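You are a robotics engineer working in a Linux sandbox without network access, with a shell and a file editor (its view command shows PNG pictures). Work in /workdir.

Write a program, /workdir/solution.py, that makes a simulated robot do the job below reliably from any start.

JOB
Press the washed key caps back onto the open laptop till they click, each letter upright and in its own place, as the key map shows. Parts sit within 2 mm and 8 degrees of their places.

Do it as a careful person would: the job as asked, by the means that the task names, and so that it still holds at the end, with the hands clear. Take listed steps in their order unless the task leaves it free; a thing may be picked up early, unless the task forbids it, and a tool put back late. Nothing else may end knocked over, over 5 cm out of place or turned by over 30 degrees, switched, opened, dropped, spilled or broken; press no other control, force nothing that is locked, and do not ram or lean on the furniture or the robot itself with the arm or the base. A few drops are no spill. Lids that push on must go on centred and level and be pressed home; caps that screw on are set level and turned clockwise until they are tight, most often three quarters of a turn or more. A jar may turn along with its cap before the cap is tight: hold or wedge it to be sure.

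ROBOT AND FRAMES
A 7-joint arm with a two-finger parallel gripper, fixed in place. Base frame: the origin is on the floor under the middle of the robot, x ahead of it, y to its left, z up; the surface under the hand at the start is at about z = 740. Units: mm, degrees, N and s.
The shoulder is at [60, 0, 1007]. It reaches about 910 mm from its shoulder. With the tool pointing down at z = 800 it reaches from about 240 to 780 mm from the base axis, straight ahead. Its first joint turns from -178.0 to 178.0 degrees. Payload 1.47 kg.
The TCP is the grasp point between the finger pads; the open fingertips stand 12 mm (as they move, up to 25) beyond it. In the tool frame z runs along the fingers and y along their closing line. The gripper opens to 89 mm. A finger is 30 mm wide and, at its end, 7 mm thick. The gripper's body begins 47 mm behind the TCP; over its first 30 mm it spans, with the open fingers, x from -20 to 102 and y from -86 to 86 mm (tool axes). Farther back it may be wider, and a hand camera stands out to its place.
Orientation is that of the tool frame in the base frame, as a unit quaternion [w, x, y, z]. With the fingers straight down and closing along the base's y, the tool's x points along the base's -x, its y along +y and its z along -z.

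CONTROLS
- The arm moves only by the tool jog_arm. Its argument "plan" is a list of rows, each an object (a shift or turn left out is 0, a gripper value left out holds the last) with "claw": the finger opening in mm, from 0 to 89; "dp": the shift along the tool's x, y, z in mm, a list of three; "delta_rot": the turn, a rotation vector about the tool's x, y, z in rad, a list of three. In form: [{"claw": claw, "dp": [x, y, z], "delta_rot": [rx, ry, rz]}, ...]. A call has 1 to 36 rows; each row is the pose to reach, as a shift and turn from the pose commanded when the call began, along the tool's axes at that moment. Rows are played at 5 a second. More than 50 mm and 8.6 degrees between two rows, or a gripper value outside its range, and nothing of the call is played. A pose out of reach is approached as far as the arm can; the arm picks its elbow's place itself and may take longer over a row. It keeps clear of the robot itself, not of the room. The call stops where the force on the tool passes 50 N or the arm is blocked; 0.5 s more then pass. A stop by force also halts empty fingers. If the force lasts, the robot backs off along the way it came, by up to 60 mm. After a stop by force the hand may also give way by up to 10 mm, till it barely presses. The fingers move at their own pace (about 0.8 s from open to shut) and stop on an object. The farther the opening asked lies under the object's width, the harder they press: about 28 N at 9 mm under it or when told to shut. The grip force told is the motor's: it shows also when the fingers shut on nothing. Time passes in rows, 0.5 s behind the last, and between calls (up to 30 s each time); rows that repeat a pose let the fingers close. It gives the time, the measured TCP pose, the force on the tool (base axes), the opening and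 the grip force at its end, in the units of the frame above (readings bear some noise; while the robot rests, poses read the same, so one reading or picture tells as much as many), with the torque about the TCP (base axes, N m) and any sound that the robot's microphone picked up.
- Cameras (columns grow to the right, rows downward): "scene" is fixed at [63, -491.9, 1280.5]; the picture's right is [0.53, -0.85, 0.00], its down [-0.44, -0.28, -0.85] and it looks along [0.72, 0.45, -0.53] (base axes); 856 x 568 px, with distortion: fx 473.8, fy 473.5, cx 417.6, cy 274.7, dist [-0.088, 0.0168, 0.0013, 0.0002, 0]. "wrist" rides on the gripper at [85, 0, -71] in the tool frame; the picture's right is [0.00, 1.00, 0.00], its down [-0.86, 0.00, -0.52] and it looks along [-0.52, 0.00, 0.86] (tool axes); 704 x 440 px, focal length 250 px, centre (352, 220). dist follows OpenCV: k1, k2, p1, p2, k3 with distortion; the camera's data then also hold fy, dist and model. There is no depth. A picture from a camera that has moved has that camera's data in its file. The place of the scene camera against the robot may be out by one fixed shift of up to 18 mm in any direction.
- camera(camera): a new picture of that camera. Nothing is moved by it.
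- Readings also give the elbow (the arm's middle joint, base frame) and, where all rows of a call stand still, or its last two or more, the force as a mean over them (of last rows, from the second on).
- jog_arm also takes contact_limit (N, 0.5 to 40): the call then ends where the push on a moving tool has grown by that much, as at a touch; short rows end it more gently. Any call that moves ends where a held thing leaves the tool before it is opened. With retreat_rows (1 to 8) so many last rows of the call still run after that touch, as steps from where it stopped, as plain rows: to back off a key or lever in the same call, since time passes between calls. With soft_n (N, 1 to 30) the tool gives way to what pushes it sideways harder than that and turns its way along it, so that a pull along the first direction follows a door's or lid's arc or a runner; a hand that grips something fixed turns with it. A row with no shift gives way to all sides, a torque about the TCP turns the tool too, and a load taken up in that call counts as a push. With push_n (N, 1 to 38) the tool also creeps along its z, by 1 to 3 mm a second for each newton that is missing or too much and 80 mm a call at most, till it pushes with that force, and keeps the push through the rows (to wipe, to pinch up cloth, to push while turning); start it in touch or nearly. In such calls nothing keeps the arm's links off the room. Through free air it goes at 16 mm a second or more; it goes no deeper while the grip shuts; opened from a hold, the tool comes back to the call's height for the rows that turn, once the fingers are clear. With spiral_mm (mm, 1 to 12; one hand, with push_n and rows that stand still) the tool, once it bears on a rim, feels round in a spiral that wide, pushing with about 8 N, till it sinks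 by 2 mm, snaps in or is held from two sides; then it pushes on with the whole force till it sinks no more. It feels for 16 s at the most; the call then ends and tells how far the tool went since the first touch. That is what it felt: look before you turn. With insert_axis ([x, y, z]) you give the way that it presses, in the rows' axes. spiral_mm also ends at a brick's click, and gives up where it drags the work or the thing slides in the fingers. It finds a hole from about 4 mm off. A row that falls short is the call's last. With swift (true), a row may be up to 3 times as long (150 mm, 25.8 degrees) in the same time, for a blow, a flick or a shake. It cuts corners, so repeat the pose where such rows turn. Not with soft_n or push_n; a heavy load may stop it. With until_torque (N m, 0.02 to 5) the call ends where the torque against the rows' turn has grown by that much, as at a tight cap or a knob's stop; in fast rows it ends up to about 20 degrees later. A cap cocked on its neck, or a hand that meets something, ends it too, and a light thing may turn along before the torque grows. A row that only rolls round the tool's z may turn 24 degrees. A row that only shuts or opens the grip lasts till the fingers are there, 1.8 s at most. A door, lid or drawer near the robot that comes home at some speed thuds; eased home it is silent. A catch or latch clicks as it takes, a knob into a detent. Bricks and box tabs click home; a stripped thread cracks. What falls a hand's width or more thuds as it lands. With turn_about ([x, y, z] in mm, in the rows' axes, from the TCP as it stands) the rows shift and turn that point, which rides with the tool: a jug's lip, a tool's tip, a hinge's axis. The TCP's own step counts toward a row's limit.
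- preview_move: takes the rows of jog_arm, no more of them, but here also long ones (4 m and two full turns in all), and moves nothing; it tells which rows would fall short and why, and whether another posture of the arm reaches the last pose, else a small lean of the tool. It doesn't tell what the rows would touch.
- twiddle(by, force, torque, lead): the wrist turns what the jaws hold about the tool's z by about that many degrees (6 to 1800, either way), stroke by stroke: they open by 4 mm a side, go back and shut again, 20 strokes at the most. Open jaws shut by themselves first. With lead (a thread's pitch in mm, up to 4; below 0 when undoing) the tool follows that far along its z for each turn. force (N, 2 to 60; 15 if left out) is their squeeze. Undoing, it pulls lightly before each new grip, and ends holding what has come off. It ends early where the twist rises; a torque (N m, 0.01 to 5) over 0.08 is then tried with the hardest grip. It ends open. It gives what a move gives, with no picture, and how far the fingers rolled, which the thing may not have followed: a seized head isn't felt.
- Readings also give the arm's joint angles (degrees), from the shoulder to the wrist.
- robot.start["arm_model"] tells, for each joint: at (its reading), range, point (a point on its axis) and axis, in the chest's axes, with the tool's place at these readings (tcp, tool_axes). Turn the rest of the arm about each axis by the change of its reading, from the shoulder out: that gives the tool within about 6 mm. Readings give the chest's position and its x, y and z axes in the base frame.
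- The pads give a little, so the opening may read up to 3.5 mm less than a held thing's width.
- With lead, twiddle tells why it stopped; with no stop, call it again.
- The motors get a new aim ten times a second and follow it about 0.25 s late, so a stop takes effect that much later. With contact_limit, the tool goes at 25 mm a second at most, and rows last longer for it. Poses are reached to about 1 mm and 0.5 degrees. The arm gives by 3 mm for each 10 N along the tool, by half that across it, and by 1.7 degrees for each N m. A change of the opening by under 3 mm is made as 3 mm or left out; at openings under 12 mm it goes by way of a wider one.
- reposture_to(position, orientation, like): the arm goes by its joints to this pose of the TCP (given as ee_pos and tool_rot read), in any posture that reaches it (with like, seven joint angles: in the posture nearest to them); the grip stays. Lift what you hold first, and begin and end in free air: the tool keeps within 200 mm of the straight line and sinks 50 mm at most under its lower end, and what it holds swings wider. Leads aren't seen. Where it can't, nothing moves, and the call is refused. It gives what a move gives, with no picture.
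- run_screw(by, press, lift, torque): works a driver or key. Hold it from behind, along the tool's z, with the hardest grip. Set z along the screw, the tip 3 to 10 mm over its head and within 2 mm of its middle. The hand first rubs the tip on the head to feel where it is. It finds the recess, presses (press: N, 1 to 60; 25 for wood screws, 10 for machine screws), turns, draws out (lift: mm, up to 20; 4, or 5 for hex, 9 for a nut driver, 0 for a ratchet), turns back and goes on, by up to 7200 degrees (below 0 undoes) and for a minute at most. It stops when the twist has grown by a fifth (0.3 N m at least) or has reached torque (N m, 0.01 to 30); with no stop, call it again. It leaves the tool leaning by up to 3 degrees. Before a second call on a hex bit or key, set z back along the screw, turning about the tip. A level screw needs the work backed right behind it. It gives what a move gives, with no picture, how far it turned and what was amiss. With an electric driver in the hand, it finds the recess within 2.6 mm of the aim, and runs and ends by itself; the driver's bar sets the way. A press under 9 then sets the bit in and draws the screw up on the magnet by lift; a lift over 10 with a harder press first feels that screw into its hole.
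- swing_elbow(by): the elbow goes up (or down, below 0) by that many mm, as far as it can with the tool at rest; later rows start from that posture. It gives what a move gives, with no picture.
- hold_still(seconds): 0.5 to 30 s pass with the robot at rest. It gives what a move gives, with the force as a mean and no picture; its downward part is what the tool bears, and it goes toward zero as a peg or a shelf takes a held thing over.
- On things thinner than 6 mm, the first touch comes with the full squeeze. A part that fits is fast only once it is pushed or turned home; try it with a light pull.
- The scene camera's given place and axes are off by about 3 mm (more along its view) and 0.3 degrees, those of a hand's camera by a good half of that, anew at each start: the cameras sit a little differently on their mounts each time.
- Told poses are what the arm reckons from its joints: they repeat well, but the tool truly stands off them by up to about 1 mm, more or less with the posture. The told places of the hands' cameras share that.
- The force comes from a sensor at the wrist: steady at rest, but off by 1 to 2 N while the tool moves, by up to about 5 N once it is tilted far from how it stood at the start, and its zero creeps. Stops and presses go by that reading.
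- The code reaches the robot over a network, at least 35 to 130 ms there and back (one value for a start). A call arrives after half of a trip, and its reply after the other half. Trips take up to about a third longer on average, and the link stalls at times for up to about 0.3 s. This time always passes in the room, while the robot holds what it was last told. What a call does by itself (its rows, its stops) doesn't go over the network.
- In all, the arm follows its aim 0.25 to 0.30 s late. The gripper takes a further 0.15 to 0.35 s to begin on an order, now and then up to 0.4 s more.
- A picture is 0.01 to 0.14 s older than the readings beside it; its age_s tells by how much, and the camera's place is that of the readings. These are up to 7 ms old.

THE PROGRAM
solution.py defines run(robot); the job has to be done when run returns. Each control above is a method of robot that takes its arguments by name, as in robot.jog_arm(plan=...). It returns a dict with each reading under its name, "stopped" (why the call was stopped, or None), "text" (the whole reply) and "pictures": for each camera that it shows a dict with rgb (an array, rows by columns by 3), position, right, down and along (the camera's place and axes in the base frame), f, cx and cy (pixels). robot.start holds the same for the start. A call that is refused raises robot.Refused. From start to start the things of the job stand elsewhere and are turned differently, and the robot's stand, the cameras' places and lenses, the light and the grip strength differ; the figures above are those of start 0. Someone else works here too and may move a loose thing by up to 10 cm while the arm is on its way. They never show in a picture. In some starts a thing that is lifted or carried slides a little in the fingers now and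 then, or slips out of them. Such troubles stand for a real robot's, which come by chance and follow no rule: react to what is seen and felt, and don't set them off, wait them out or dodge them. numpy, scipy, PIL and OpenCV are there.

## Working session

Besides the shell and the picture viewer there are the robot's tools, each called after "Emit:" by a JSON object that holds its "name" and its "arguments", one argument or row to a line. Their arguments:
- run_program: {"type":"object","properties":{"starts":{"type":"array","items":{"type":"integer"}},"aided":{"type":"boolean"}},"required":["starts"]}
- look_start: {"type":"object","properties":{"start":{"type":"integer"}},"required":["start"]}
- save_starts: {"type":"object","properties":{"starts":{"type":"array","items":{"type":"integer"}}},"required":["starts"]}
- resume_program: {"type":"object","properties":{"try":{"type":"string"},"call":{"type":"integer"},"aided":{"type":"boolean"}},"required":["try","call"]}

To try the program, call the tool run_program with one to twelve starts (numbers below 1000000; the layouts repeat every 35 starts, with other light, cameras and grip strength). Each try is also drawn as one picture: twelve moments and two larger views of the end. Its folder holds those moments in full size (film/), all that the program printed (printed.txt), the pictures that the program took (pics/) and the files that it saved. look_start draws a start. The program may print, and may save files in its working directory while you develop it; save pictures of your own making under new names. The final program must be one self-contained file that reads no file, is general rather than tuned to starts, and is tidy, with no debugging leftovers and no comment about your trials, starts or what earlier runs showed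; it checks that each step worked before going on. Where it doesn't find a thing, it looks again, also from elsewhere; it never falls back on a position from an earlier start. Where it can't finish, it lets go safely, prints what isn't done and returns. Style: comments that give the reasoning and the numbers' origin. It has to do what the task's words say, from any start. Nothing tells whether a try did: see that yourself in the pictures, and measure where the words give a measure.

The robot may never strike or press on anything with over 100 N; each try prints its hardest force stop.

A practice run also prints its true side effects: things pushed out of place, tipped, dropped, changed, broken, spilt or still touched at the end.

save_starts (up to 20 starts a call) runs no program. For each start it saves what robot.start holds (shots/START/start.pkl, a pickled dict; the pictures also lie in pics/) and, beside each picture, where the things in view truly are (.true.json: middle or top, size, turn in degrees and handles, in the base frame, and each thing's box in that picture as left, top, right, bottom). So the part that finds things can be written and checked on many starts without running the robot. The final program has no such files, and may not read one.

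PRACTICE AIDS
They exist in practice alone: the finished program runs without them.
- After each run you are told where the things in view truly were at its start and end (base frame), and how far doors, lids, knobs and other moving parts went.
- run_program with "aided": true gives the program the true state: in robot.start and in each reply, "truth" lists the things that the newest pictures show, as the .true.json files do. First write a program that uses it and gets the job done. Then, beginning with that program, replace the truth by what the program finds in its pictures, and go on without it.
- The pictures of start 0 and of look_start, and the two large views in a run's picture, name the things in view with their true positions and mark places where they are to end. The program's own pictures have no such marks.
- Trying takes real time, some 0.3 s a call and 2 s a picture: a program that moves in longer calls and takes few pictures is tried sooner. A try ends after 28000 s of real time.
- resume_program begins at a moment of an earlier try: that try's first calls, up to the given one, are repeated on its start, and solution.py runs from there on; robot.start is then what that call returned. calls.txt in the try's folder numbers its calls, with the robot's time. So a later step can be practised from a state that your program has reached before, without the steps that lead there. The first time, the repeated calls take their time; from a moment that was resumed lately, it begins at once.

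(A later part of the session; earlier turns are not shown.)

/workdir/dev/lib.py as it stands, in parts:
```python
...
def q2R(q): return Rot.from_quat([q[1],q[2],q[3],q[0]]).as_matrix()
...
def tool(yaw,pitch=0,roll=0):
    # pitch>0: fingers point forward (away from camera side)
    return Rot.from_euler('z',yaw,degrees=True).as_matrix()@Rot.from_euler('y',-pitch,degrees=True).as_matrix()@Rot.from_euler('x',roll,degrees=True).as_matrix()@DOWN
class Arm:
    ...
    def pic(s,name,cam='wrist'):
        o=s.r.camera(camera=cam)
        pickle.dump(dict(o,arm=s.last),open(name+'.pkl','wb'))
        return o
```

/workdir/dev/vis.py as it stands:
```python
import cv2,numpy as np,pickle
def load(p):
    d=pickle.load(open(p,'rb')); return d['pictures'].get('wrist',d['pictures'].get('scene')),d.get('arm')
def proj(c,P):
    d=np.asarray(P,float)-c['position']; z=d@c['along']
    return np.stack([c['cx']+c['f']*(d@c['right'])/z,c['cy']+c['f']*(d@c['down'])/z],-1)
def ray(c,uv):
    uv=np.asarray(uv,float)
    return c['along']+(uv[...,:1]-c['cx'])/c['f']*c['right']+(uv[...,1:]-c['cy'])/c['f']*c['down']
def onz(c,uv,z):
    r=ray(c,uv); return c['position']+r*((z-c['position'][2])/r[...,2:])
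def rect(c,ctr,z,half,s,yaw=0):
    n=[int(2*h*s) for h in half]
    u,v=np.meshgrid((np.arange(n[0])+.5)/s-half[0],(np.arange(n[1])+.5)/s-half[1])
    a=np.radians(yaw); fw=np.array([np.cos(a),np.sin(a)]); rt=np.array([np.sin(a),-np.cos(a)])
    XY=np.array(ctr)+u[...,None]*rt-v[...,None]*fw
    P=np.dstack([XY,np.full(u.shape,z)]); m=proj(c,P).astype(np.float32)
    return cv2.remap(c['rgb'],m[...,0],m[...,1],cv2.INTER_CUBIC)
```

View /workdir/out/a.jpg

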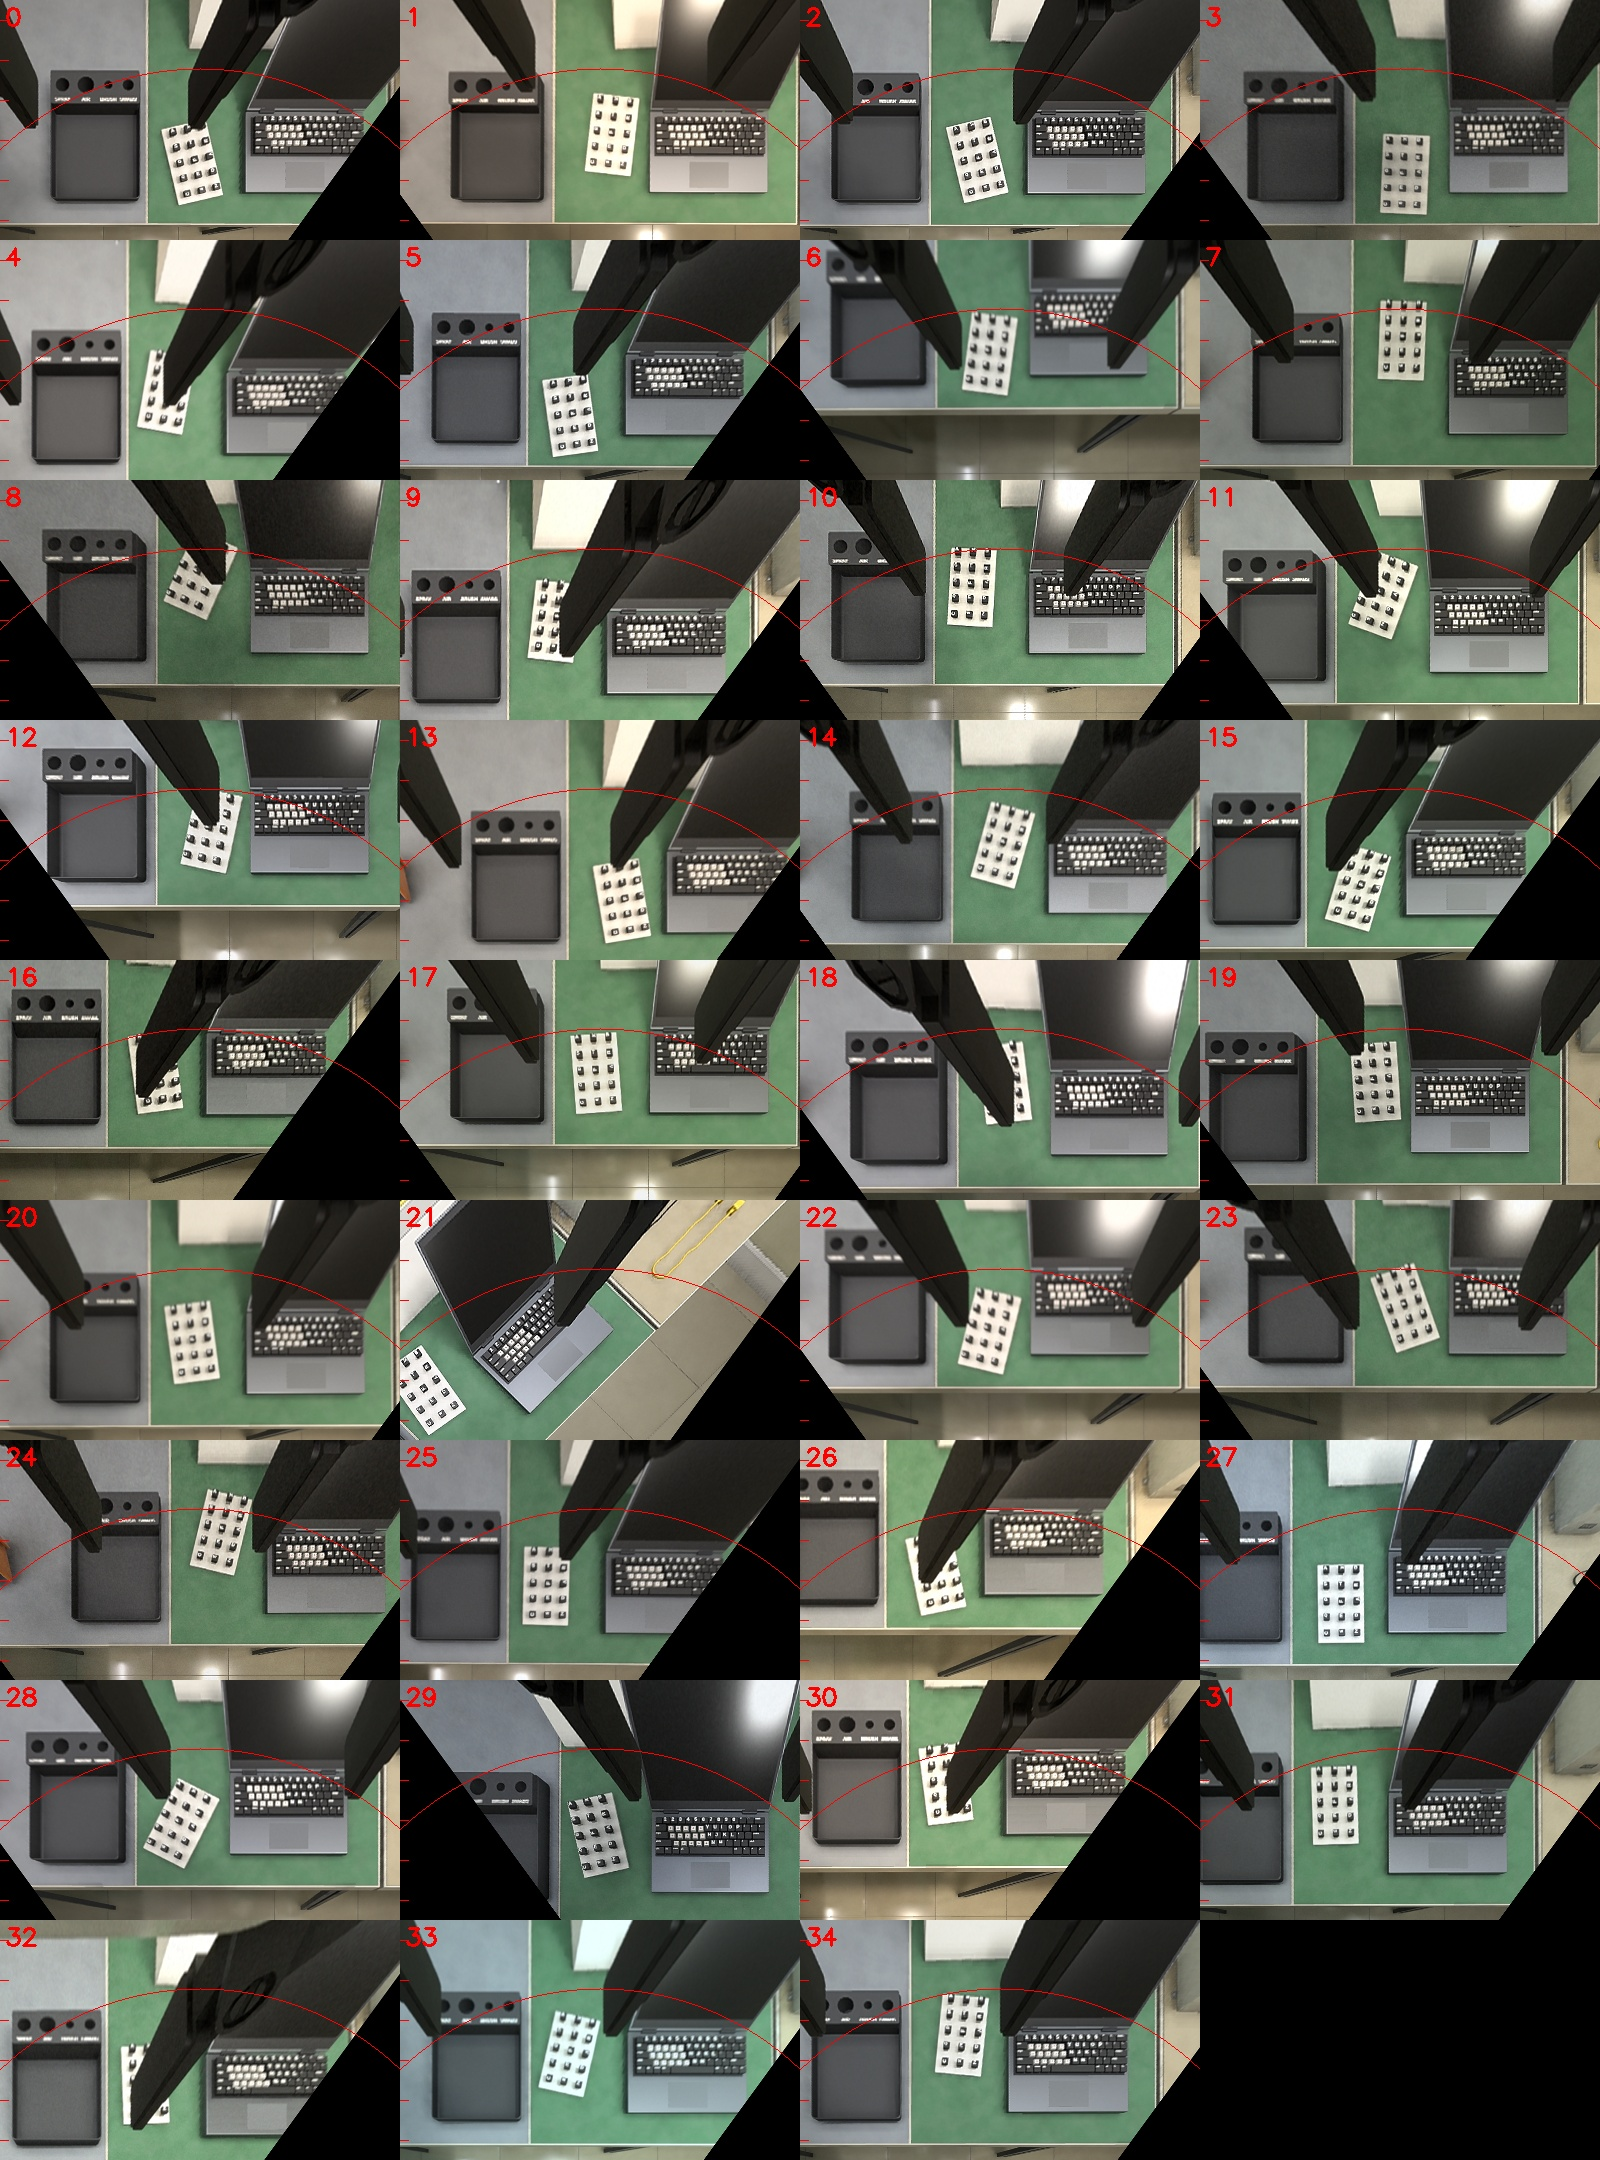

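```bash
cd /workdir; cat >> dev/t1.py <<'E'
from scipy.spatial.transform import Rotation as Rot
from lib import q2R
A=[load(f'runs/005_start0/k{i}.pkl')[1] for i in range(6)]
for c,a in zip(C,A):
    R=q2R(a['tool_rot']); print((R.T@(c['position']-a['ee_pos'])).round(2),(R.T@c['along']).round(4),(R.T@c['right']).round(4),c['age_s'])
G=np.array([[-18.5*r,-18.5*(i+o)] for r,o in enumerate((0,.25,.75)) for i in range(5)])
def fix(c,p):
    M=np.c_[c['right'],c['down'],c['along']]; M2=M@Rot.from_rotvec(p[3:6]).as_matrix()
    return dict(c,position=c['position']+M@p[:3],right=M2[:,0],down=M2[:,1],along=M2[:,2],f=c['f']*(1+p[6]))
def model(p):
    a=p[3]; return np.c_[G@np.array([[np.cos(a),np.sin(a)],[-np.sin(a),np.cos(a)]])+p[:2],np.full(15,p[2])]
def res(p):
    out=[(proj(fix(dict(c,position=c['position']+p[11+3*i:14+3*i]),p[4:11]),model(p))-o-0.5).ravel()/0.1 for i,(c,o) in enumerate(zip(C,O))]
    return np.concatenate(out+[p[4:7]/1.5,p[7:10]/0.004,p[10:11]/0.005,p[11:]/0.15])
r=least_squares(res,np.r_[632,-176,762,0,np.zeros(7+18)]); p=r.x
np.set_printoptions(suppress=True,precision=4)
print(p[:11],p[11:].reshape(-1,3),np.sqrt(np.mean(r.fun[:180]**2))*0.1); print(np.sqrt(np.diag(np.linalg.inv(r.jac.T@r.jac)))[:11])
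C2=[fix(dict(c,position=c['position']+p[11+3*i:14+3*i],cx=c['cx']-.5,cy=c['cy']-.5),p[4:11]) for i,c in enumerate(C)]
def sweep(ctr,half,zs,idx):
    out=[]
    for z in zs:
        L=[rect(C2[i],ctr,z,half,6)[...,1].astype(float) for i in idx]; L=[(l-l.mean())/l.std() for l in L]
        out.append(np.var(L,0).mean())
    return zs[np.argmin(out)],min(out)
print('cross',sweep((614,-199),(3,3),np.arange(758,768,.1),[0,1,2,3,4,5]))
print('digits',sweep((654,-200),(30,6),np.arange(758,768,.1),[0,1,2,3,4,5]))
print('H',sweep((617,-270),(6,6),np.arange(758,768,.1),[0,1,2,4,5]))
print('menu',sweep((580,-190),(12,5),np.arange(758,768,.1),[0,1,2,3,4,5]))
E
python3 dev/t1.py | tail -22; python3 -c "
import cv2,numpy as np,pickle
r='runs/005_start0/'
g=lambda n:pickle.load(open(r+n+'.pkl','rb'))['pictures']['wrist']['rgb'][...,::-1]
gam=lambda a:(255*(a/255.)**0.5).astype(np.uint8)
L=[cv2.resize(gam(g(n))[225:365,292:412],None,fx=4,fy=4,interpolation=cv2.INTER_CUBIC) for n in ['w0','w16','w26']]
b=cv2.resize(gam(g('b0'))[170:290,160:520],None,fx=4,fy=4,interpolation=cv2.INTER_CUBIC)
cv2.imwrite('out/a.png',np.vstack([np.hstack(L),b]))
"
```

```text
[ 595.28 -245.24  762.65] 1.12
[ 595.25 -263.82  762.6 ] 1.04
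[ 613.85623548 -219.03607344  762.84510274]
[ 85.14  -0.55 -70.44] [-0.5151  0.001   0.8571] [-2.0e-04  1.0e+00 -1.4e-03] 0.036
[ 8.448e+01 -7.000e-02 -7.055e+01] [-0.5158  0.0013  0.8568] [ 2.0e-04  1.0e+00 -1.4e-03] 0.045
[ 84.93  -0.62 -70.18] [-0.5156  0.0033  0.8568] [ 0.003  1.    -0.002] 0.052
[ 84.92  -0.3  -70.54] [-0.5147  0.002   0.8574] [ 0.0017  1.0001 -0.0013] 0.032
[ 84.9    0.19 -70.34] [-5.163e-01 -4.000e-04  8.565e-01] [0.002  0.9999 0.0018] 0.053
[ 84.9    0.43 -70.21] [-5.173e-01 -4.000e-04  8.558e-01] [2.000e-04 9.999e-01 6.000e-04] 0.053
[ 631.4965 -176.5551  759.449    -0.0013   -1.0871   -1.9628    2.216
   -0.0009   -0.0015   -0.0005    0.0088] [[ 0.1437  0.2251 -0.4471]
 [-0.5878 -0.2268 -0.1615]
 [ 0.1687  0.0292  0.3951]
 [ 0.2349 -0.3522  0.2441]
 [ 0.0198 -0.4474  0.1708]
 [ 0.0207  0.7721 -0.2015]] 0.06954467161599259
[0.1248 0.1317 0.5648 0.0024 0.205  0.3063 0.5582 0.0008 0.0013 0.0021
 0.0024]
cross (np.float64(759.4000000000003), np.float64(0.024882425736637244))
digits (np.float64(761.3000000000008), np.float64(0.058549333206573774))
H (np.float64(761.4000000000008), np.float64(0.020422562023574228))
menu (np.float64(761.4000000000008), np.float64(0.03218791054689702))
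```

View /workdir/out/a.png

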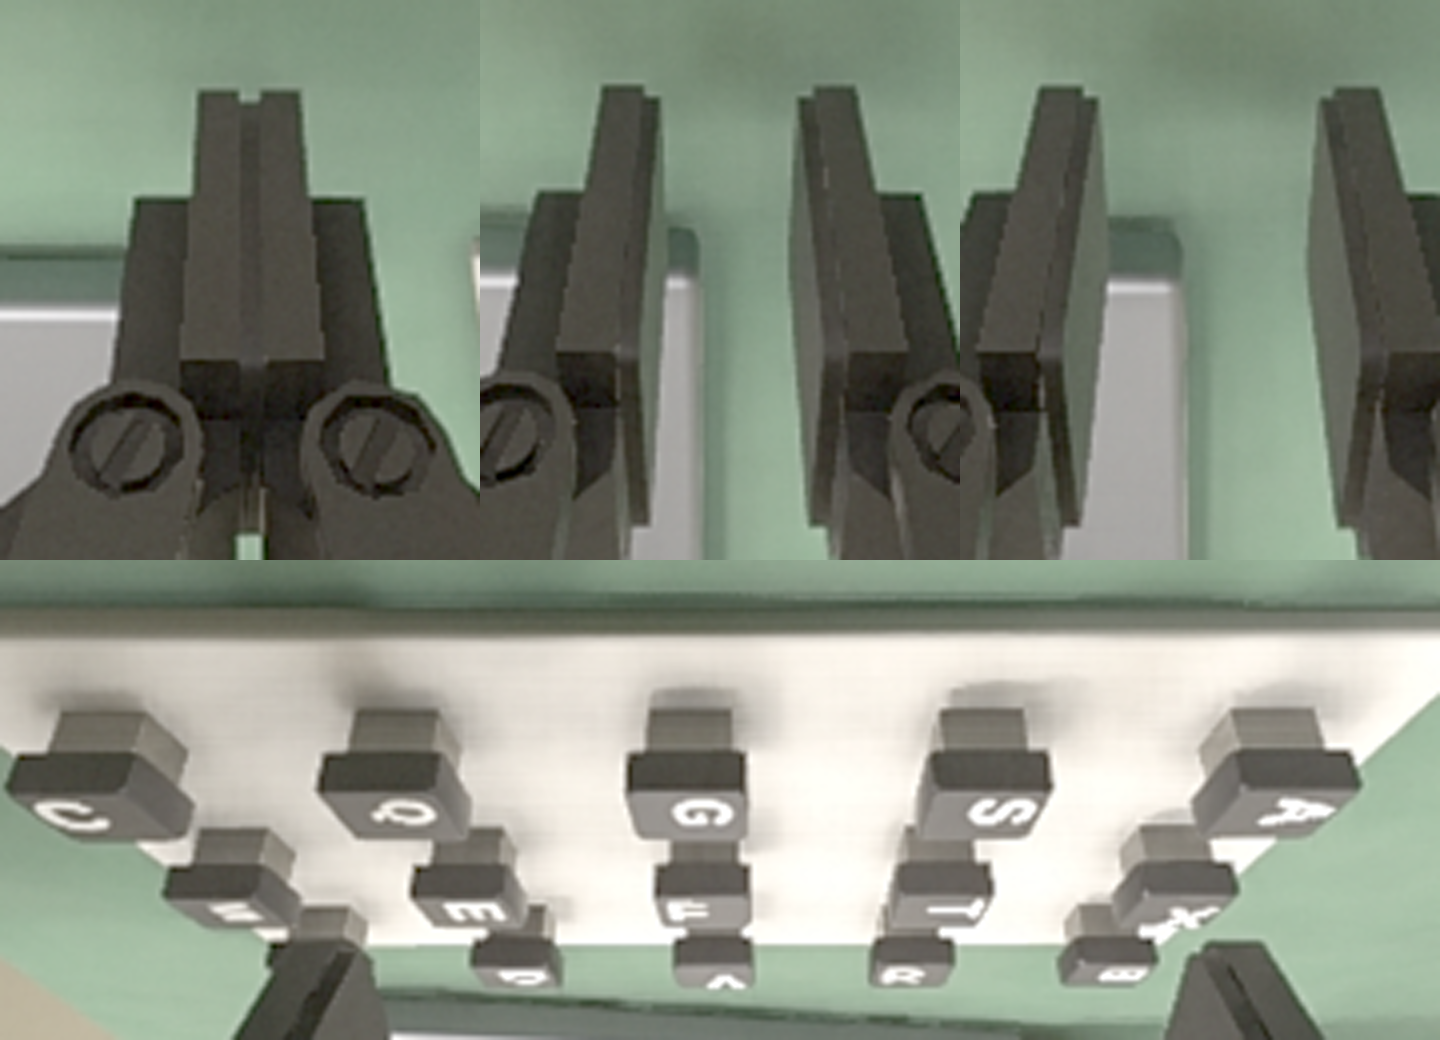

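```bash
cd /workdir; cat >> dev/lib.py <<'E'

def brief(o):
    t=[l for l in o['text'].split('\n') if not l.startswith(('chest','elbow','joints allow','moment','tool_rot'))]
    return ' | '.join(t)
class Arm2(Arm):
    def go(s,p,R=None,claw=None,step=40,hold=1,quiet=False,**k):
        R=s.R if R is None else R
        rows=s.rows(p,R,step); rows+= [dict(rows[-1]) for _ in range(hold)]
        if claw is not None:
            for r in rows: r['claw']=claw
        o=s.r.jog_arm(plan=rows,**k); s.last=o
        s.p=np.array(p,float); s.R=R
        if not quiet: print('go',np.round(p,1),'->',brief(o))
        if o['stopped'] or 'out of reach' in o['text']:
            s.p=np.array(o['ee_pos'],float); s.R=q2R(o['tool_rot'])
        return o
    def wait(s,t=0.5):
        o=s.r.hold_still(seconds=t); s.last=o; print('   wait',brief(o)); return o
    def fine(s,p,R=None,n=2):
        o=s.go(p,R,hold=2)
        for i in range(n):
            e=np.array(p)-o['ee_pos']
            if np.linalg.norm(e)<0.2: break
            o=s.go(s.p+e,hold=2)
        return o
E
cat > solution.py <<'E'
import sys; sys.path.insert(0,'/workdir/dev')
from lib import *
def run(robot):
    a=Arm2(robot)
    cap=np.array([553.3,9.6,0]); Z=np.array([0,0,1.])
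    a.go(cap+830*Z,tool(13),claw=0); a.wait(); a.wait(); a.wait(1)
    a.fine(cap+792*Z); a.pic('c0')
    a.go(cap+780*Z,step=0.5,contact_limit=2); a.wait()
    a.go(cap+800*Z,claw=24,hold=4)
    a.fine(cap+790*Z); a.pic('c1')
    a.go(cap+782*Z+(a.p-cap-790*Z),step=3,hold=2); a.pic('c2')
    a.go(a.p,claw=12,hold=6); a.pic('c3')
    a.go(a.p+8*Z,step=2); a.pic('c4')
    a.go(a.p+25*Z); a.pic('c5')
    seat=np.array([613.0,-236.7,0])
    a.go(seat+815*Z,tool(-90)); a.pic('c6')
    a.fine(seat+797*Z); a.pic('c7')
    a.go(a.p-14*Z,step=0.5,contact_limit=2); a.wait(); a.pic('c8')
    a.go(a.p,claw=22,hold=5); a.pic('c9')
    a.go(a.p+15*Z); a.pic('c10')
    a.go(a.p,claw=0,hold=5)
    R=tool(-90,15); edge=np.array([15,0,25.])
    a.fine(seat+770*Z-R@edge,R); a.pic('c11')
    a.go(a.p-12*Z,step=0.5,contact_limit=2); a.wait()
    for i in range(12):
        o=a.go(a.p-0.6*Z,hold=2); print('tip',(np.array(o['ee_pos'])+q2R(o['tool_rot'])@edge).round(2))
        if 'click' in o['text']: break
    a.pic('c12')
    a.go(a.p+20*Z,claw=60,hold=4); a.go(a.p+[0,-40,0],tool(-90)); a.pic('c13')
E
```

```text
(no output)
```

Emit:
{"name": "run_program", "arguments": {
  "starts": [0]
}}

```text
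start 0: the program ran to its end; ended at 74 s after 59 calls; force stops 0; side effects: none; picture: runs/006_start0/film.png
truly, at the start (base frame, mm): key cap middle [506.0, 37.0, 757.0], turned -77.0 degrees; key cap middle [475.0, -9.0, 757.0], turned -77.0 degrees; key cap middle [514.0, 0.0, 757.0], turned -77.0 degrees; key cap middle [601.0, -18.0, 757.0], turned 13.0 degrees; key cap middle [592.0, 19.0, 757.0], turned -77.0 degrees; key cap middle [622.0, 65.0, 757.0], turned -77.0 degrees; key cap middle [583.0, 56.0, 757.0], turned -77.0 degrees; key cap middle [523.0, -37.0, 757.0], turned -77.0 degrees; key cap middle [553.0, 10.0, 757.0], turned 13.0 degrees; key cap middle [544.0, 47.0, 757.0], turned -77.0 degrees; key cap middle [484.0, -46.0, 757.0], turned -77.0 degrees; key cap middle [631.0, 28.0, 757.0], turned -167.0 degrees; key cap middle [467.0, 28.0, 757.0], turned 13.0 degrees; key cap middle [562.0, -27.0, 757.0], turned -167.0 degrees; key cap middle [640.0, -9.0, 757.0], turned -77.0 degrees; kit tray middle [605.0, 260.0, 757.0], turned -90.0 degrees
truly, at the end (base frame, mm): key cap middle [506.0, 37.0, 757.0], turned -77.0 degrees; key cap middle [475.0, -9.0, 757.0], turned -77.0 degrees; key cap middle [514.0, 0.0, 757.0], turned -77.0 degrees; key cap middle [613.0, -237.0, 760.0], turned -90.0 degrees; key cap middle [544.0, 47.0, 757.0], turned -77.0 degrees; key cap middle [484.0, -46.0, 757.0], turned -77.0 degrees; key cap middle [467.0, 28.0, 757.0], turned 13.0 degrees; open laptop middle [651.0, -275.0, 814.0], turned -90.0 degrees; white drying board middle [553.0, 10.0, 749.0], turned -77.0 degrees; key map middle [948.0, -194.0, 873.0], turned -90.0 degrees
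 4.33] | width: 0.0 | gripper_force: 21.6 | joint angles: [112.3, -59.9, -114.0, 95.7, -75.0, 70.7, -69.5] | heard: snap
tip [ 612.72 -236.16  761.78]
go [ 613.  -244.8  787.4] -> clock: 63.9 | ee_pos: [612.7, -244.2, 789.8] | wrist_force: [-1.2, -0.4, 6.2] | mean force: [-1.19, -0.44, 6.09] | width: 0.0 | gripper_force: 22.2 | joint angles: [112.4, -59.9, -114.0, 95.6, -75.0, 70.8, -69.6]
tip [ 612.78 -236.2   761.76]
go [ 613.  -244.8  786.8] -> clock: 65.2 | ee_pos: [612.8, -244.2, 789.8] | wrist_force: [-1.0, -0.4, 6.2] | mean force: [-1.23, -0.46, 6.26] | width: 0.0 | gripper_force: 22.1 | joint angles: [112.4, -59.9, -114.0, 95.6, -75.0, 70.8, -69.6]
tip [ 612.88 -236.2   761.76]
go [ 613.  -244.8  786.2] -> clock: 66.4 | ee_pos: [612.9, -244.2, 789.7] | wrist_force: [-1.9, -0.2, 7.8] | mean force: [-2.11, -0.34, 8.01] | width: 0.0 | gripper_force: 21.6 | joint angles: [112.4, -59.9, -114.1, 95.5, -75.0, 70.9, -69.6]
tip [ 612.98 -236.2   761.66]
go [ 613.  -244.8  785.6] -> clock: 67.5 | ee_pos: [612.9, -244.2, 789.7] | wrist_force: [-2.1, -0.4, 8.1] | mean force: [-2.06, -0.34, 8.03] | width: 0.0 | gripper_force: 22.6 | joint angles: [112.4, -59.9, -114.1, 95.5, -75.0, 70.9, -69.6]
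tip [ 612.98 -236.2   761.66]
go [ 613.  -244.8  785. ] -> clock: 68.8 | ee_pos: [613.1, -244.2, 789.6] | wrist_force: [-2.8, -0.3, 9.5] | mean force: [-2.96, -0.25, 9.79] | width: 0.0 | gripper_force: 21.8 | joint angles: [112.5, -60.0, -114.1, 95.4, -75.0, 70.9, -69.6]
tip [ 613.18 -236.2   761.56]
go [ 613.  -244.8  784.4] -> clock: 70.0 | ee_pos: [613.2, -243.9, 789.6] | wrist_force: [-2.8, -0.2, 9.6] | mean force: [-2.73, -0.29, 9.7] | width: 0.0 | gripper_force: 22.1 | joint angles: [112.5, -60.0, -114.1, 95.4, -75.0, 70.9, -69.6]
tip [ 613.28 -235.9   761.56]
go [ 613.  -244.8  783.8] -> clock: 71.1 | ee_pos: [613.2, -243.9, 789.6] | wrist_force: [-2.2, 0.1, 11.0] | mean force: [-2.34, 0.15, 10.92] | width: 0.0 | gripper_force: 22.3 | joint angles: [112.4, -60.0, -114.0, 95.5, -75.0, 70.7, -69.6]
tip [ 613.32 -235.86  761.58]
go [ 613.  -244.8  803.8] -> clock: 72.8 | ee_pos: [612.8, -243.5, 803.2] | wrist_force: [0.0, 0.3, -0.2] | mean force: [0.13, 0.47, -0.2] | width: 60.4 | gripper_force: 0.1 | joint angles: [112.0, -58.9, -112.9, 95.3, -73.6, 72.1, -70.3]
go [ 613.  -284.8  803.8] -> clock: 74.0 | ee_pos: [612.3, -284.1, 803.5] | wrist_force: [0.1, -0.1, -0.2] | width: 60.4 | gripper_force: 0.0 | joint angles: [108.1, -66.5, -109.6, 84.0, -63.5, 74.5, -85.5]
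```

```bash
cd /workdir; sed -E 's/\| (joint angles|wrist_force)[^|]*//g; s/clock: //; s/; the commanded pose.*//' runs/006_start0/printed.txt | cut -c1-230 | head -48; python3 -c "
import cv2,numpy as np,pickle
r='runs/006_start0/'
g=lambda n:pickle.load(open(r+n+'.pkl','rb'))['pictures']['wrist']['rgb'][...,::-1]
gam=lambda a:(255*(a/255.)**0.6).astype(np.uint8)
L=[cv2.resize(gam(g('c%d'%n))[195:305,292:412],None,fx=3,fy=3,interpolation=cv2.INTER_CUBIC) for n in range(1,13)]
L[11]=cv2.resize(gam(g('c13'))[135:245,292:412],None,fx=3,fy=3,interpolation=cv2.INTER_CUBIC)
cv2.imwrite('out/a.png',np.vstack([np.hstack(L[i:i+4]) for i in (0,4,8)]))
"
```

```text
go [553.3   9.6 830. ] -> 3.9 | ee_pos: [552.9, 9.6, 829.2] | width: 0.0 | gripper_force: 19.7 
   wait 4.9 | ee_pos: [552.8, 9.9, 829.6] | mean force: [0.38, 0.14, 0.21] | width: 0.0 | gripper_force: 19.4 
   wait 6.0 | ee_pos: [552.8, 9.9, 829.6] | mean force: [0.37, 0.14, 0.18] | width: 0.0 | gripper_force: 19.4 
   wait 7.5 | ee_pos: [552.8, 9.8, 829.6] | mean force: [0.39, 0.12, 0.17] | width: 0.0 | gripper_force: 19.5 
go [553.3   9.6 792. ] -> 8.7 | ee_pos: [553.3, 10.1, 791.5] | mean force: [0.51, 0.29, -0.49] | width: 0.0 | gripper_force: 19.9 
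go [553.3   9.1 792.5] -> 9.9 | ee_pos: [553.0, 9.0, 792.4] | mean force: [0.06, 0.1, 0.04] | width: 0.0 | gripper_force: 19.1 
go [553.6   9.7 792.1] -> 11.1 | ee_pos: [553.9, 9.4, 791.7] | mean force: [0.21, 0.25, -0.03] | width: 0.0 | gripper_force: 19.5 
go [553.3   9.6 780. ] -> 15.7 | ee_pos: [553.7, 9.5, 784.3] | width: 0.0 | gripper_force: 21.3 | stopped in row 20: the force on the tool changed by as much as was asked
   wait 16.7 | ee_pos: [553.8, 9.5, 784.3] | mean force: [-0.03, 0.19, 0.09] | width: 0.0 | gripper_force: 22.5 
go [553.3   9.6 800. ] -> 18.3 | ee_pos: [553.1, 10.3, 799.7] | mean force: [0.14, 0.13, 0.12] | width: 24.0 | gripper_force: 0.1 
go [553.3   9.6 790. ] -> 19.5 | ee_pos: [553.1, 9.7, 789.9] | mean force: [0.11, 0.05, 0.04] | width: 24.0 | gripper_force: 0.0 
go [553.5   9.5 790.1] -> 20.7 | ee_pos: [553.1, 9.7, 790.0] | mean force: [0.07, 0.2, 0.24] | width: 24.0 | gripper_force: 0.0 
go [553.7   9.4 790.1] -> 21.9 | ee_pos: [553.1, 9.7, 790.0] | mean force: [0.07, 0.22, 0.22] | width: 24.0 | gripper_force: 0.1 
go [553.7   9.4 782.1] -> 23.5 | ee_pos: [553.1, 9.8, 782.2] | mean force: [0.38, 0.35, -0.15] | width: 24.0 | gripper_force: 0.0 
go [553.7   9.4 782.1] -> 26.0 | ee_pos: [553.1, 9.8, 782.2] | mean force: [0.34, 0.38, -0.14] | width: 16.4 | gripper_force: 16.9 
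go [553.7   9.4 790.1] -> 27.7 | ee_pos: [553.3, 9.7, 790.1] | width: 16.4 | gripper_force: 16.9 
go [553.7   9.4 815.1] -> 28.7 | ee_pos: [553.6, 10.4, 815.0] | width: 16.4 | gripper_force: 16.7 
go [ 613.  -236.7  815. ] -> 32.2 | ee_pos: [613.4, -236.5, 814.2] | width: 16.4 | gripper_force: 16.6 
go [ 613.  -236.7  797. ] -> 33.5 | ee_pos: [612.7, -235.7, 796.2] | mean force: [0.29, 0.11, -0.29] | width: 16.4 | gripper_force: 16.6 
go [ 613.3 -237.7  797.8] -> 34.6 | ee_pos: [613.4, -236.8, 797.4] | mean force: [0.23, 0.16, -0.06] | width: 16.4 | gripper_force: 16.8 
go [ 612.9 -237.6  797.4] -> 35.9 | ee_pos: [613.4, -236.7, 797.4] | mean force: [0.22, 0.18, 0.0] | width: 16.4 | gripper_force: 16.5 
go [ 612.9 -237.6  783.4] -> 40.9 | ee_pos: [613.2, -237.3, 786.5] | width: 16.4 | gripper_force: 17.0 | stopped in row 22: the force on the tool changed by as much as was asked
   wait 42.0 | ee_pos: [613.2, -237.3, 786.6] | mean force: [0.07, 0.3, 0.03] | width: 16.4 | gripper_force: 17.3 
go [ 613.2 -237.3  786.5] -> 44.0 | ee_pos: [613.2, -237.3, 786.6] | mean force: [0.19, 0.21, 0.07] | width: 21.6 | gripper_force: 0.0 
go [ 613.2 -237.3  801.5] -> 45.1 | ee_pos: [613.3, -236.7, 802.3] | width: 21.6 | gripper_force: 0.0 
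go [ 613.2 -237.3  801.5] -> 47.6 | ee_pos: [613.3, -236.7, 802.2] | mean force: [-0.03, 0.07, -0.14] | width: 0.0 | gripper_force: 23.1 
go [ 613.  -244.7  798. ] -> 49.0 | ee_pos: [613.2, -244.7, 799.0] | mean force: [0.2, 0.0, -0.22] | width: 0.0 | gripper_force: 23.0 
go [ 612.8 -244.7  797.1] -> 50.2 | ee_pos: [613.3, -244.5, 797.9] | mean force: [0.1, 0.44, 0.04] | width: 0.0 | gripper_force: 22.4 
go [ 612.5 -245.   797.2] -> 51.4 | ee_pos: [612.4, -245.1, 797.8] | mean force: [0.25, 0.34, -0.04] | width: 0.0 | gripper_force: 23.1 
go [ 612.5 -245.   785.2] -> 55.6 | ee_pos: [613.0, -244.8, 791.0] | width: 0.0 | gripper_force: 21.9 | stopped in row 18: the force on the tool changed by as much as was asked
   wait 56.7 | ee_pos: [613.1, -244.8, 791.1] | mean force: [0.04, 0.24, 0.71] | width: 0.0 | gripper_force: 21.5 
go [ 613.  -244.8  790.4] -> 57.9 | ee_pos: [612.7, -244.2, 791.0] | mean force: [0.38, -0.24, 1.7] | width: 0.0 | gripper_force: 21.5 
tip [ 612.74 -236.24  762.95]
go [ 613.  -244.8  789.8] -> 59.1 | ee_pos: [612.7, -244.1, 791.0] | mean force: [0.53, -0.71, 2.58] | width: 0.0 | gripper_force: 22.1 
tip [ 612.74 -236.14  762.95]
go [ 613.  -244.8  789.2] -> 60.4 | ee_pos: [612.8, -244.1, 790.8] | mean force: [-0.28, -0.48, 4.21] | width: 0.0 | gripper_force: 21.8 
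tip [ 612.88 -236.1   762.76]
go [ 613.  -244.8  788.6] -> 61.5 | ee_pos: [612.8, -244.1, 790.8] | mean force: [-0.13, -0.48, 4.18] | width: 0.0 | gripper_force: 21.9 
tip [ 612.88 -236.1   762.76]
go [ 613.  -244.8  788. ] -> 62.8 | ee_pos: [612.6, -244.2, 789.8] | mean force: [0.59, -0.39, 4.33] | width: 0.0 | gripper_force: 21.6 | heard: snap
tip [ 612.72 -236.16  761.78]
go [ 613.  -244.8  787.4] -> 63.9 | ee_pos: [612.7, -244.2, 789.8] | mean force: [-1.19, -0.44, 6.09] | width: 0.0 | gripper_force: 22.2 
tip [ 612.78 -236.2   761.76]
go [ 613.  -244.8  786.8] -> 65.2 | ee_pos: [612.8, -244.2, 789.8] | mean force: [-1.23, -0.46, 6.26] | width: 0.0 | gripper_force: 22.1 
tip [ 612.88 -236.2   761.76]
go [ 613.  -244.8  786.2] -> 66.4 | ee_pos: [612.9, -244.2, 789.7] | mean force: [-2.11, -0.34, 8.01] | width: 0.0 | gripper_force: 21.6 
tip [ 612.98 -236.2   761.66]
go [ 613.  -244.8  785.6] -> 67.5 | ee_pos: [612.9, -244.2, 789.7] | mean force: [-2.06, -0.34, 8.03] | width: 0.0 | gripper_force: 22.6 
```

View /workdir/out/a.png

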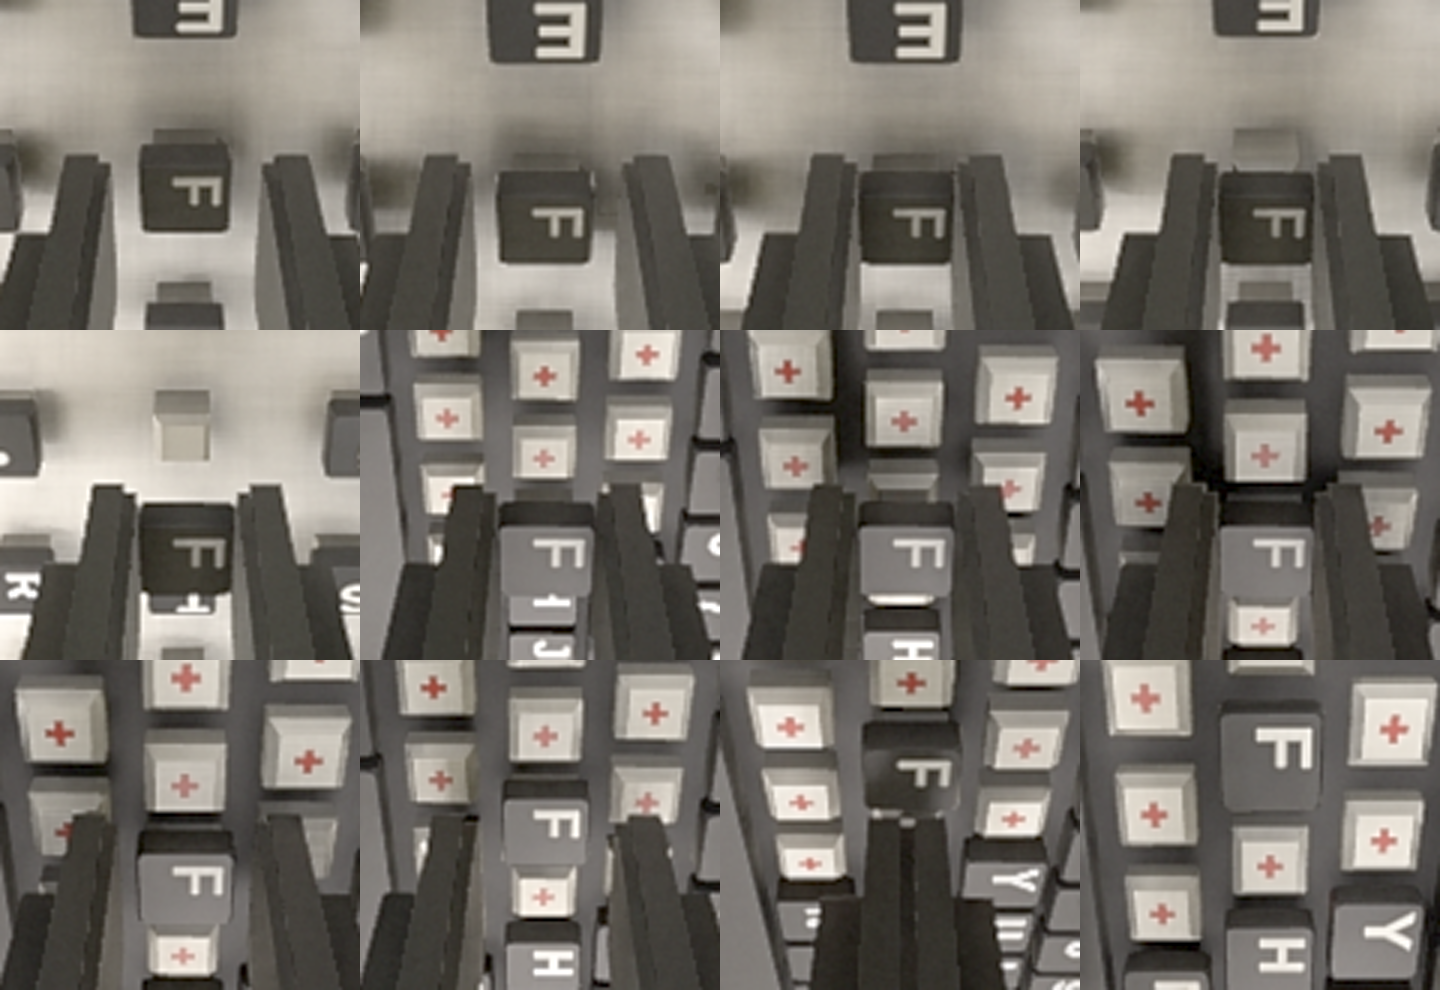

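```bash
cd /workdir; grep -h -o '{"name": "key map"[^}]*}' shots/*/pics/*.true.json | head -3; cat > dev/kin.py <<'E'
import numpy as np,pickle,sys
sys.path.insert(0,'/workdir/dev')
from lib import *
from scipy.optimize import least_squares
class Kin:
    def __init__(s,st):
        m=st['arm_model']; s.q0=np.radians(m['at']); s.lim=np.radians(m['range']); C=np.array(st['chest axes']).T; o=np.array(st['chest position'])
        s.pt=np.array(m['point'])@C.T+o; s.ax=np.array(m['axis'])@C.T; s.ax/=np.linalg.norm(s.ax,axis=1)[:,None]
        s.p=C@m['tcp']+o; s.R=C@np.array(m['tool_axes']).T
    def fk(s,q):
        R=np.eye(3); t=np.zeros(3); P=[];A=[]
        for p,a,d in zip(s.pt,s.ax,q-s.q0):
            P.append(R@p+t); A.append(R@a)
            K=np.array([[0,-a[2],a[1]],[a[2],0,-a[0]],[-a[1],a[0],0]]); Q=np.eye(3)+np.sin(d)*K+(1-np.cos(d))*K@K
            t=t+R@(p-Q@p); R=R@Q
        return R@s.p+t,R@s.R,np.array(P),np.array(A)
if __name__=='__main__':
    st=pickle.load(open('shots/0/start.pkl','rb')); k=Kin(st)
    print(k.fk(np.radians([112.3,-59.9,-114.0,95.7,-75.0,70.7,-69.5]))[0],'612.6, -244.2, 789.8')
    print(k.fk(np.zeros(7))[2].round(1),k.fk(np.zeros(7))[0])
    def ik(p,R,q,j3):
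        def f(x):
            P,Q,_,_=k.fk(x); return np.r_[P-p,300*Rot.from_matrix(Q@R.T).as_rotvec(),100*(x[2]-j3)]
        r=least_squares(f,q); return r.x,np.abs(r.fun).max()
    for r in (650,700,715,740,763):
      for lean in (0,8,12,16,20):
        R=tool(0,lean); p=np.array([60+r,0,756.])-R@[7,0,24.5]; q=np.radians([0,40,0,50,0,90,-180]); out=[]
        for j3 in (0,-20,-40,-60,-80,-100):
            q,e=ik(p,R,q,np.radians(j3))
            if e<0.5: out.append('%d:j4=%.0f,j7=%.0f'%(j3,np.degrees(q[3]),np.degrees(q[6])))
        print(r,lean,out)
E
python3 dev/kin.py
cat > solution.py <<'E'
import sys; sys.path.insert(0,'/workdir/dev')
from lib import *
def run(robot):
    a=Arm2(robot)
    def pv(*poses):
        rows=[dict(dp=(a.R.T@(np.array(p,float)-a.p)).tolist(),delta_rot=Rot.from_matrix(a.R.T@R).as_rotvec().tolist()) for p,R in poses]
        o=robot.preview_move(plan=rows); print('PV',[p for p,R in poses],{k:v for k,v in o.items() if k!='pictures'})
    pv(([600,0,900],tool(0)),([800,0,790],tool(0)))
    pv(([600,0,900],tool(0)),([800,0,790],tool(0,12)))
    pv(([600,0,900],tool(0)),([800,0,790],tool(-8,12)))
    pv(([600,0,900],tool(0)),([800,0,790],tool(8,12)))
    pv(([600,0,900],tool(0)),([800,0,790],tool(15,12)),([730,-250,790],tool(0,12)))
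    pv(([600,0,900],tool(0)),([600,0,900],tool(-170)),([600,0,900],tool(-340)),([730,-250,790],tool(0,12)))
    o=robot.reposture_to(position=[600,0,900],orientation=[0,0,1,0],like=[-60,-30,50,100,20,80,150]); print(o['text'])
    o=robot.reposture_to(position=[600,0,900],orientation=[0,0,1,0],like=[60,-30,-50,100,-20,80,-150]); print(o['text'])
    o=robot.swing_elbow(by=100); print(o['text'])
    o=robot.swing_elbow(by=-50); print(o['text'])
    a.p=np.array([600,0,900.]); a.R=tool(0)
    # calibration views, settled
    n=0
    for p,R in [([640,-220,830],tool(-10,-20)),([640,-220,810],tool(-30,-10)),([620,-220,800],tool(-45,0)),([610,-250,800],tool(-90,0)),([610,-270,820],tool(-90,-25)),([610,-210,800],tool(-90,15)),([590,-220,830],tool(-180,0)),([560,-220,830],tool(-180,20)),([610,-190,800],tool(-270,0)),([610,-170,820],tool(-270,-25)),([640,-220,800],tool(-360,0)),([640,-220,850],tool(-360,0))]:
        a.go(p,R); a.wait(); a.pic('k%d'%n); n+=1
    a.go([560,0,850],tool(20,0)); a.wait(); a.pic('b0')
    a.go([600,20,820],tool(30,-25)); a.wait(); a.pic('b1')
    a.go([550,50,800],tool(103,-20)); a.wait(); a.pic('b2')
    a.go([500,0,820],tool(193,-25)); a.wait(); a.pic('b3')
    a.go([560,-30,800],tool(283,-20)); a.wait(); a.pic('b4')
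    a.go([520,-30,800],tool(283,-20)); a.wait(); a.pic('b5')
    a.go([610,-20,800],tool(283,-20)); a.wait(); a.pic('b6')
E
```

```text
[ 612.94947658 -243.82480014  789.56741199] 612.6, -244.2, 789.8
[[ 6.0000e+01 -1.0000e-01  1.0070e+03]
 [ 6.0000e+01 -1.0000e-01  1.0070e+03]
 [ 6.0000e+01 -2.0000e-01  1.3000e+03]
 [ 1.1250e+02 -1.0000e-01  1.3000e+03]
 [ 3.5000e+01 -1.0000e-01  1.6426e+03]
 [ 3.5000e+01 -1.0000e-01  1.6426e+03]
 [-4.0900e+01 -1.0000e-01  1.7396e+03]] [-4.08390317e+01 -1.15073841e-01  1.88942370e+03]
650 0 ['0:j4=76,j7=-180', '-20:j4=75,j7=-190', '-40:j4=74,j7=-199', '-60:j4=72,j7=-206', '-80:j4=71,j7=-210', '-100:j4=71,j7=-211']
650 8 ['0:j4=89,j7=-180', '-20:j4=89,j7=-192', '-40:j4=87,j7=-203', '-60:j4=85,j7=-212', '-80:j4=84,j7=-216', '-100:j4=84,j7=-215']
650 12 ['0:j4=95,j7=-180', '-20:j4=94,j7=-194', '-40:j4=92,j7=-206', '-60:j4=90,j7=-215', '-80:j4=89,j7=-219', '-100:j4=90,j7=-217']
650 16 ['0:j4=100,j7=-180', '-20:j4=99,j7=-197', '-40:j4=97,j7=-210', '-60:j4=95,j7=-219', '-80:j4=94,j7=-222', '-100:j4=95,j7=-218']
650 20 ['0:j4=104,j7=-180', '-20:j4=103,j7=-201', '-40:j4=100,j7=-215', '-60:j4=98,j7=-223', '-80:j4=98,j7=-225', '-100:j4=99,j7=-219']
700 0 ['0:j4=50,j7=-180', '-20:j4=49,j7=-187', '-40:j4=48,j7=-193', '-60:j4=46,j7=-198', '-80:j4=45,j7=-200', '-100:j4=45,j7=-200']
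700 8 ['0:j4=71,j7=-180', '-20:j4=70,j7=-190', '-40:j4=68,j7=-199', '-60:j4=67,j7=-206', '-80:j4=66,j7=-209', '-100:j4=66,j7=-208']
700 12 ['0:j4=78,j7=-180', '-20:j4=77,j7=-192', '-40:j4=75,j7=-202', '-60:j4=74,j7=-209', '-80:j4=73,j7=-212', '-100:j4=73,j7=-211']
700 16 ['0:j4=84,j7=-180', '-20:j4=83,j7=-194', '-40:j4=81,j7=-206', '-60:j4=79,j7=-213', '-80:j4=79,j7=-215', '-100:j4=79,j7=-213']
700 20 ['0:j4=90,j7=-180', '-20:j4=88,j7=-198', '-40:j4=86,j7=-210', '-60:j4=84,j7=-217', '-80:j4=84,j7=-219', '-100:j4=85,j7=-215']
715 0 ['0:j4=33,j7=-180', '-20:j4=33,j7=-185', '-40:j4=31,j7=-189', '-60:j4=29,j7=-192', '-80:j4=27,j7=-193', '-100:j4=27,j7=-193']
715 8 ['0:j4=63,j7=-180', '-20:j4=63,j7=-190', '-40:j4=61,j7=-198', '-60:j4=60,j7=-203', '-80:j4=59,j7=-206', '-100:j4=59,j7=-206']
715 12 ['0:j4=72,j7=-180', '-20:j4=71,j7=-191', '-40:j4=69,j7=-201', '-60:j4=68,j7=-207', '-80:j4=67,j7=-210', '-100:j4=67,j7=-209']
715 16 ['0:j4=79,j7=-180', '-20:j4=78,j7=-194', '-40:j4=76,j7=-204', '-60:j4=74,j7=-211', '-80:j4=73,j7=-213', '-100:j4=74,j7=-211']
715 20 ['0:j4=85,j7=-180', '-20:j4=83,j7=-196', '-40:j4=81,j7=-208', '-60:j4=79,j7=-215', '-80:j4=79,j7=-217', '-100:j4=80,j7=-214']
740 0 []
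740 8 ['0:j4=48,j7=-180', '-20:j4=47,j7=-187', '-40:j4=46,j7=-194', '-60:j4=44,j7=-198', '-80:j4=43,j7=-200', '-100:j4=43,j7=-199']
740 12 ['0:j4=60,j7=-180', '-20:j4=59,j7=-190', '-40:j4=57,j7=-198', '-60:j4=56,j7=-203', '-80:j4=55,j7=-205', '-100:j4=55,j7=-204']
740 16 ['0:j4=68,j7=-180', '-20:j4=68,j7=-192', '-40:j4=66,j7=-201', '-60:j4=64,j7=-207', '-80:j4=63,j7=-209', '-100:j4=64,j7=-208']
740 20 ['0:j4=75,j7=-180', '-20:j4=74,j7=-195', '-40:j4=72,j7=-205', '-60:j4=70,j7=-211', '-80:j4=70,j7=-213', '-100:j4=71,j7=-210']
763 0 []
763 8 []
763 12 ['0:j4=43,j7=-180', '-20:j4=42,j7=-187', '-40:j4=41,j7=-193', '-60:j4=39,j7=-196', '-80:j4=38,j7=-198', '-100:j4=38,j7=-198']
763 16 ['0:j4=56,j7=-180', '-20:j4=55,j7=-190', '-40:j4=54,j7=-198', '-60:j4=52,j7=-202', '-80:j4=51,j7=-204', '-100:j4=52,j7=-203']
763 20 ['0:j4=65,j7=-180', '-20:j4=64,j7=-192', '-40:j4=62,j7=-202', '-60:j4=61,j7=-207', '-80:j4=60,j7=-209', '-100:j4=61,j7=-207']
```

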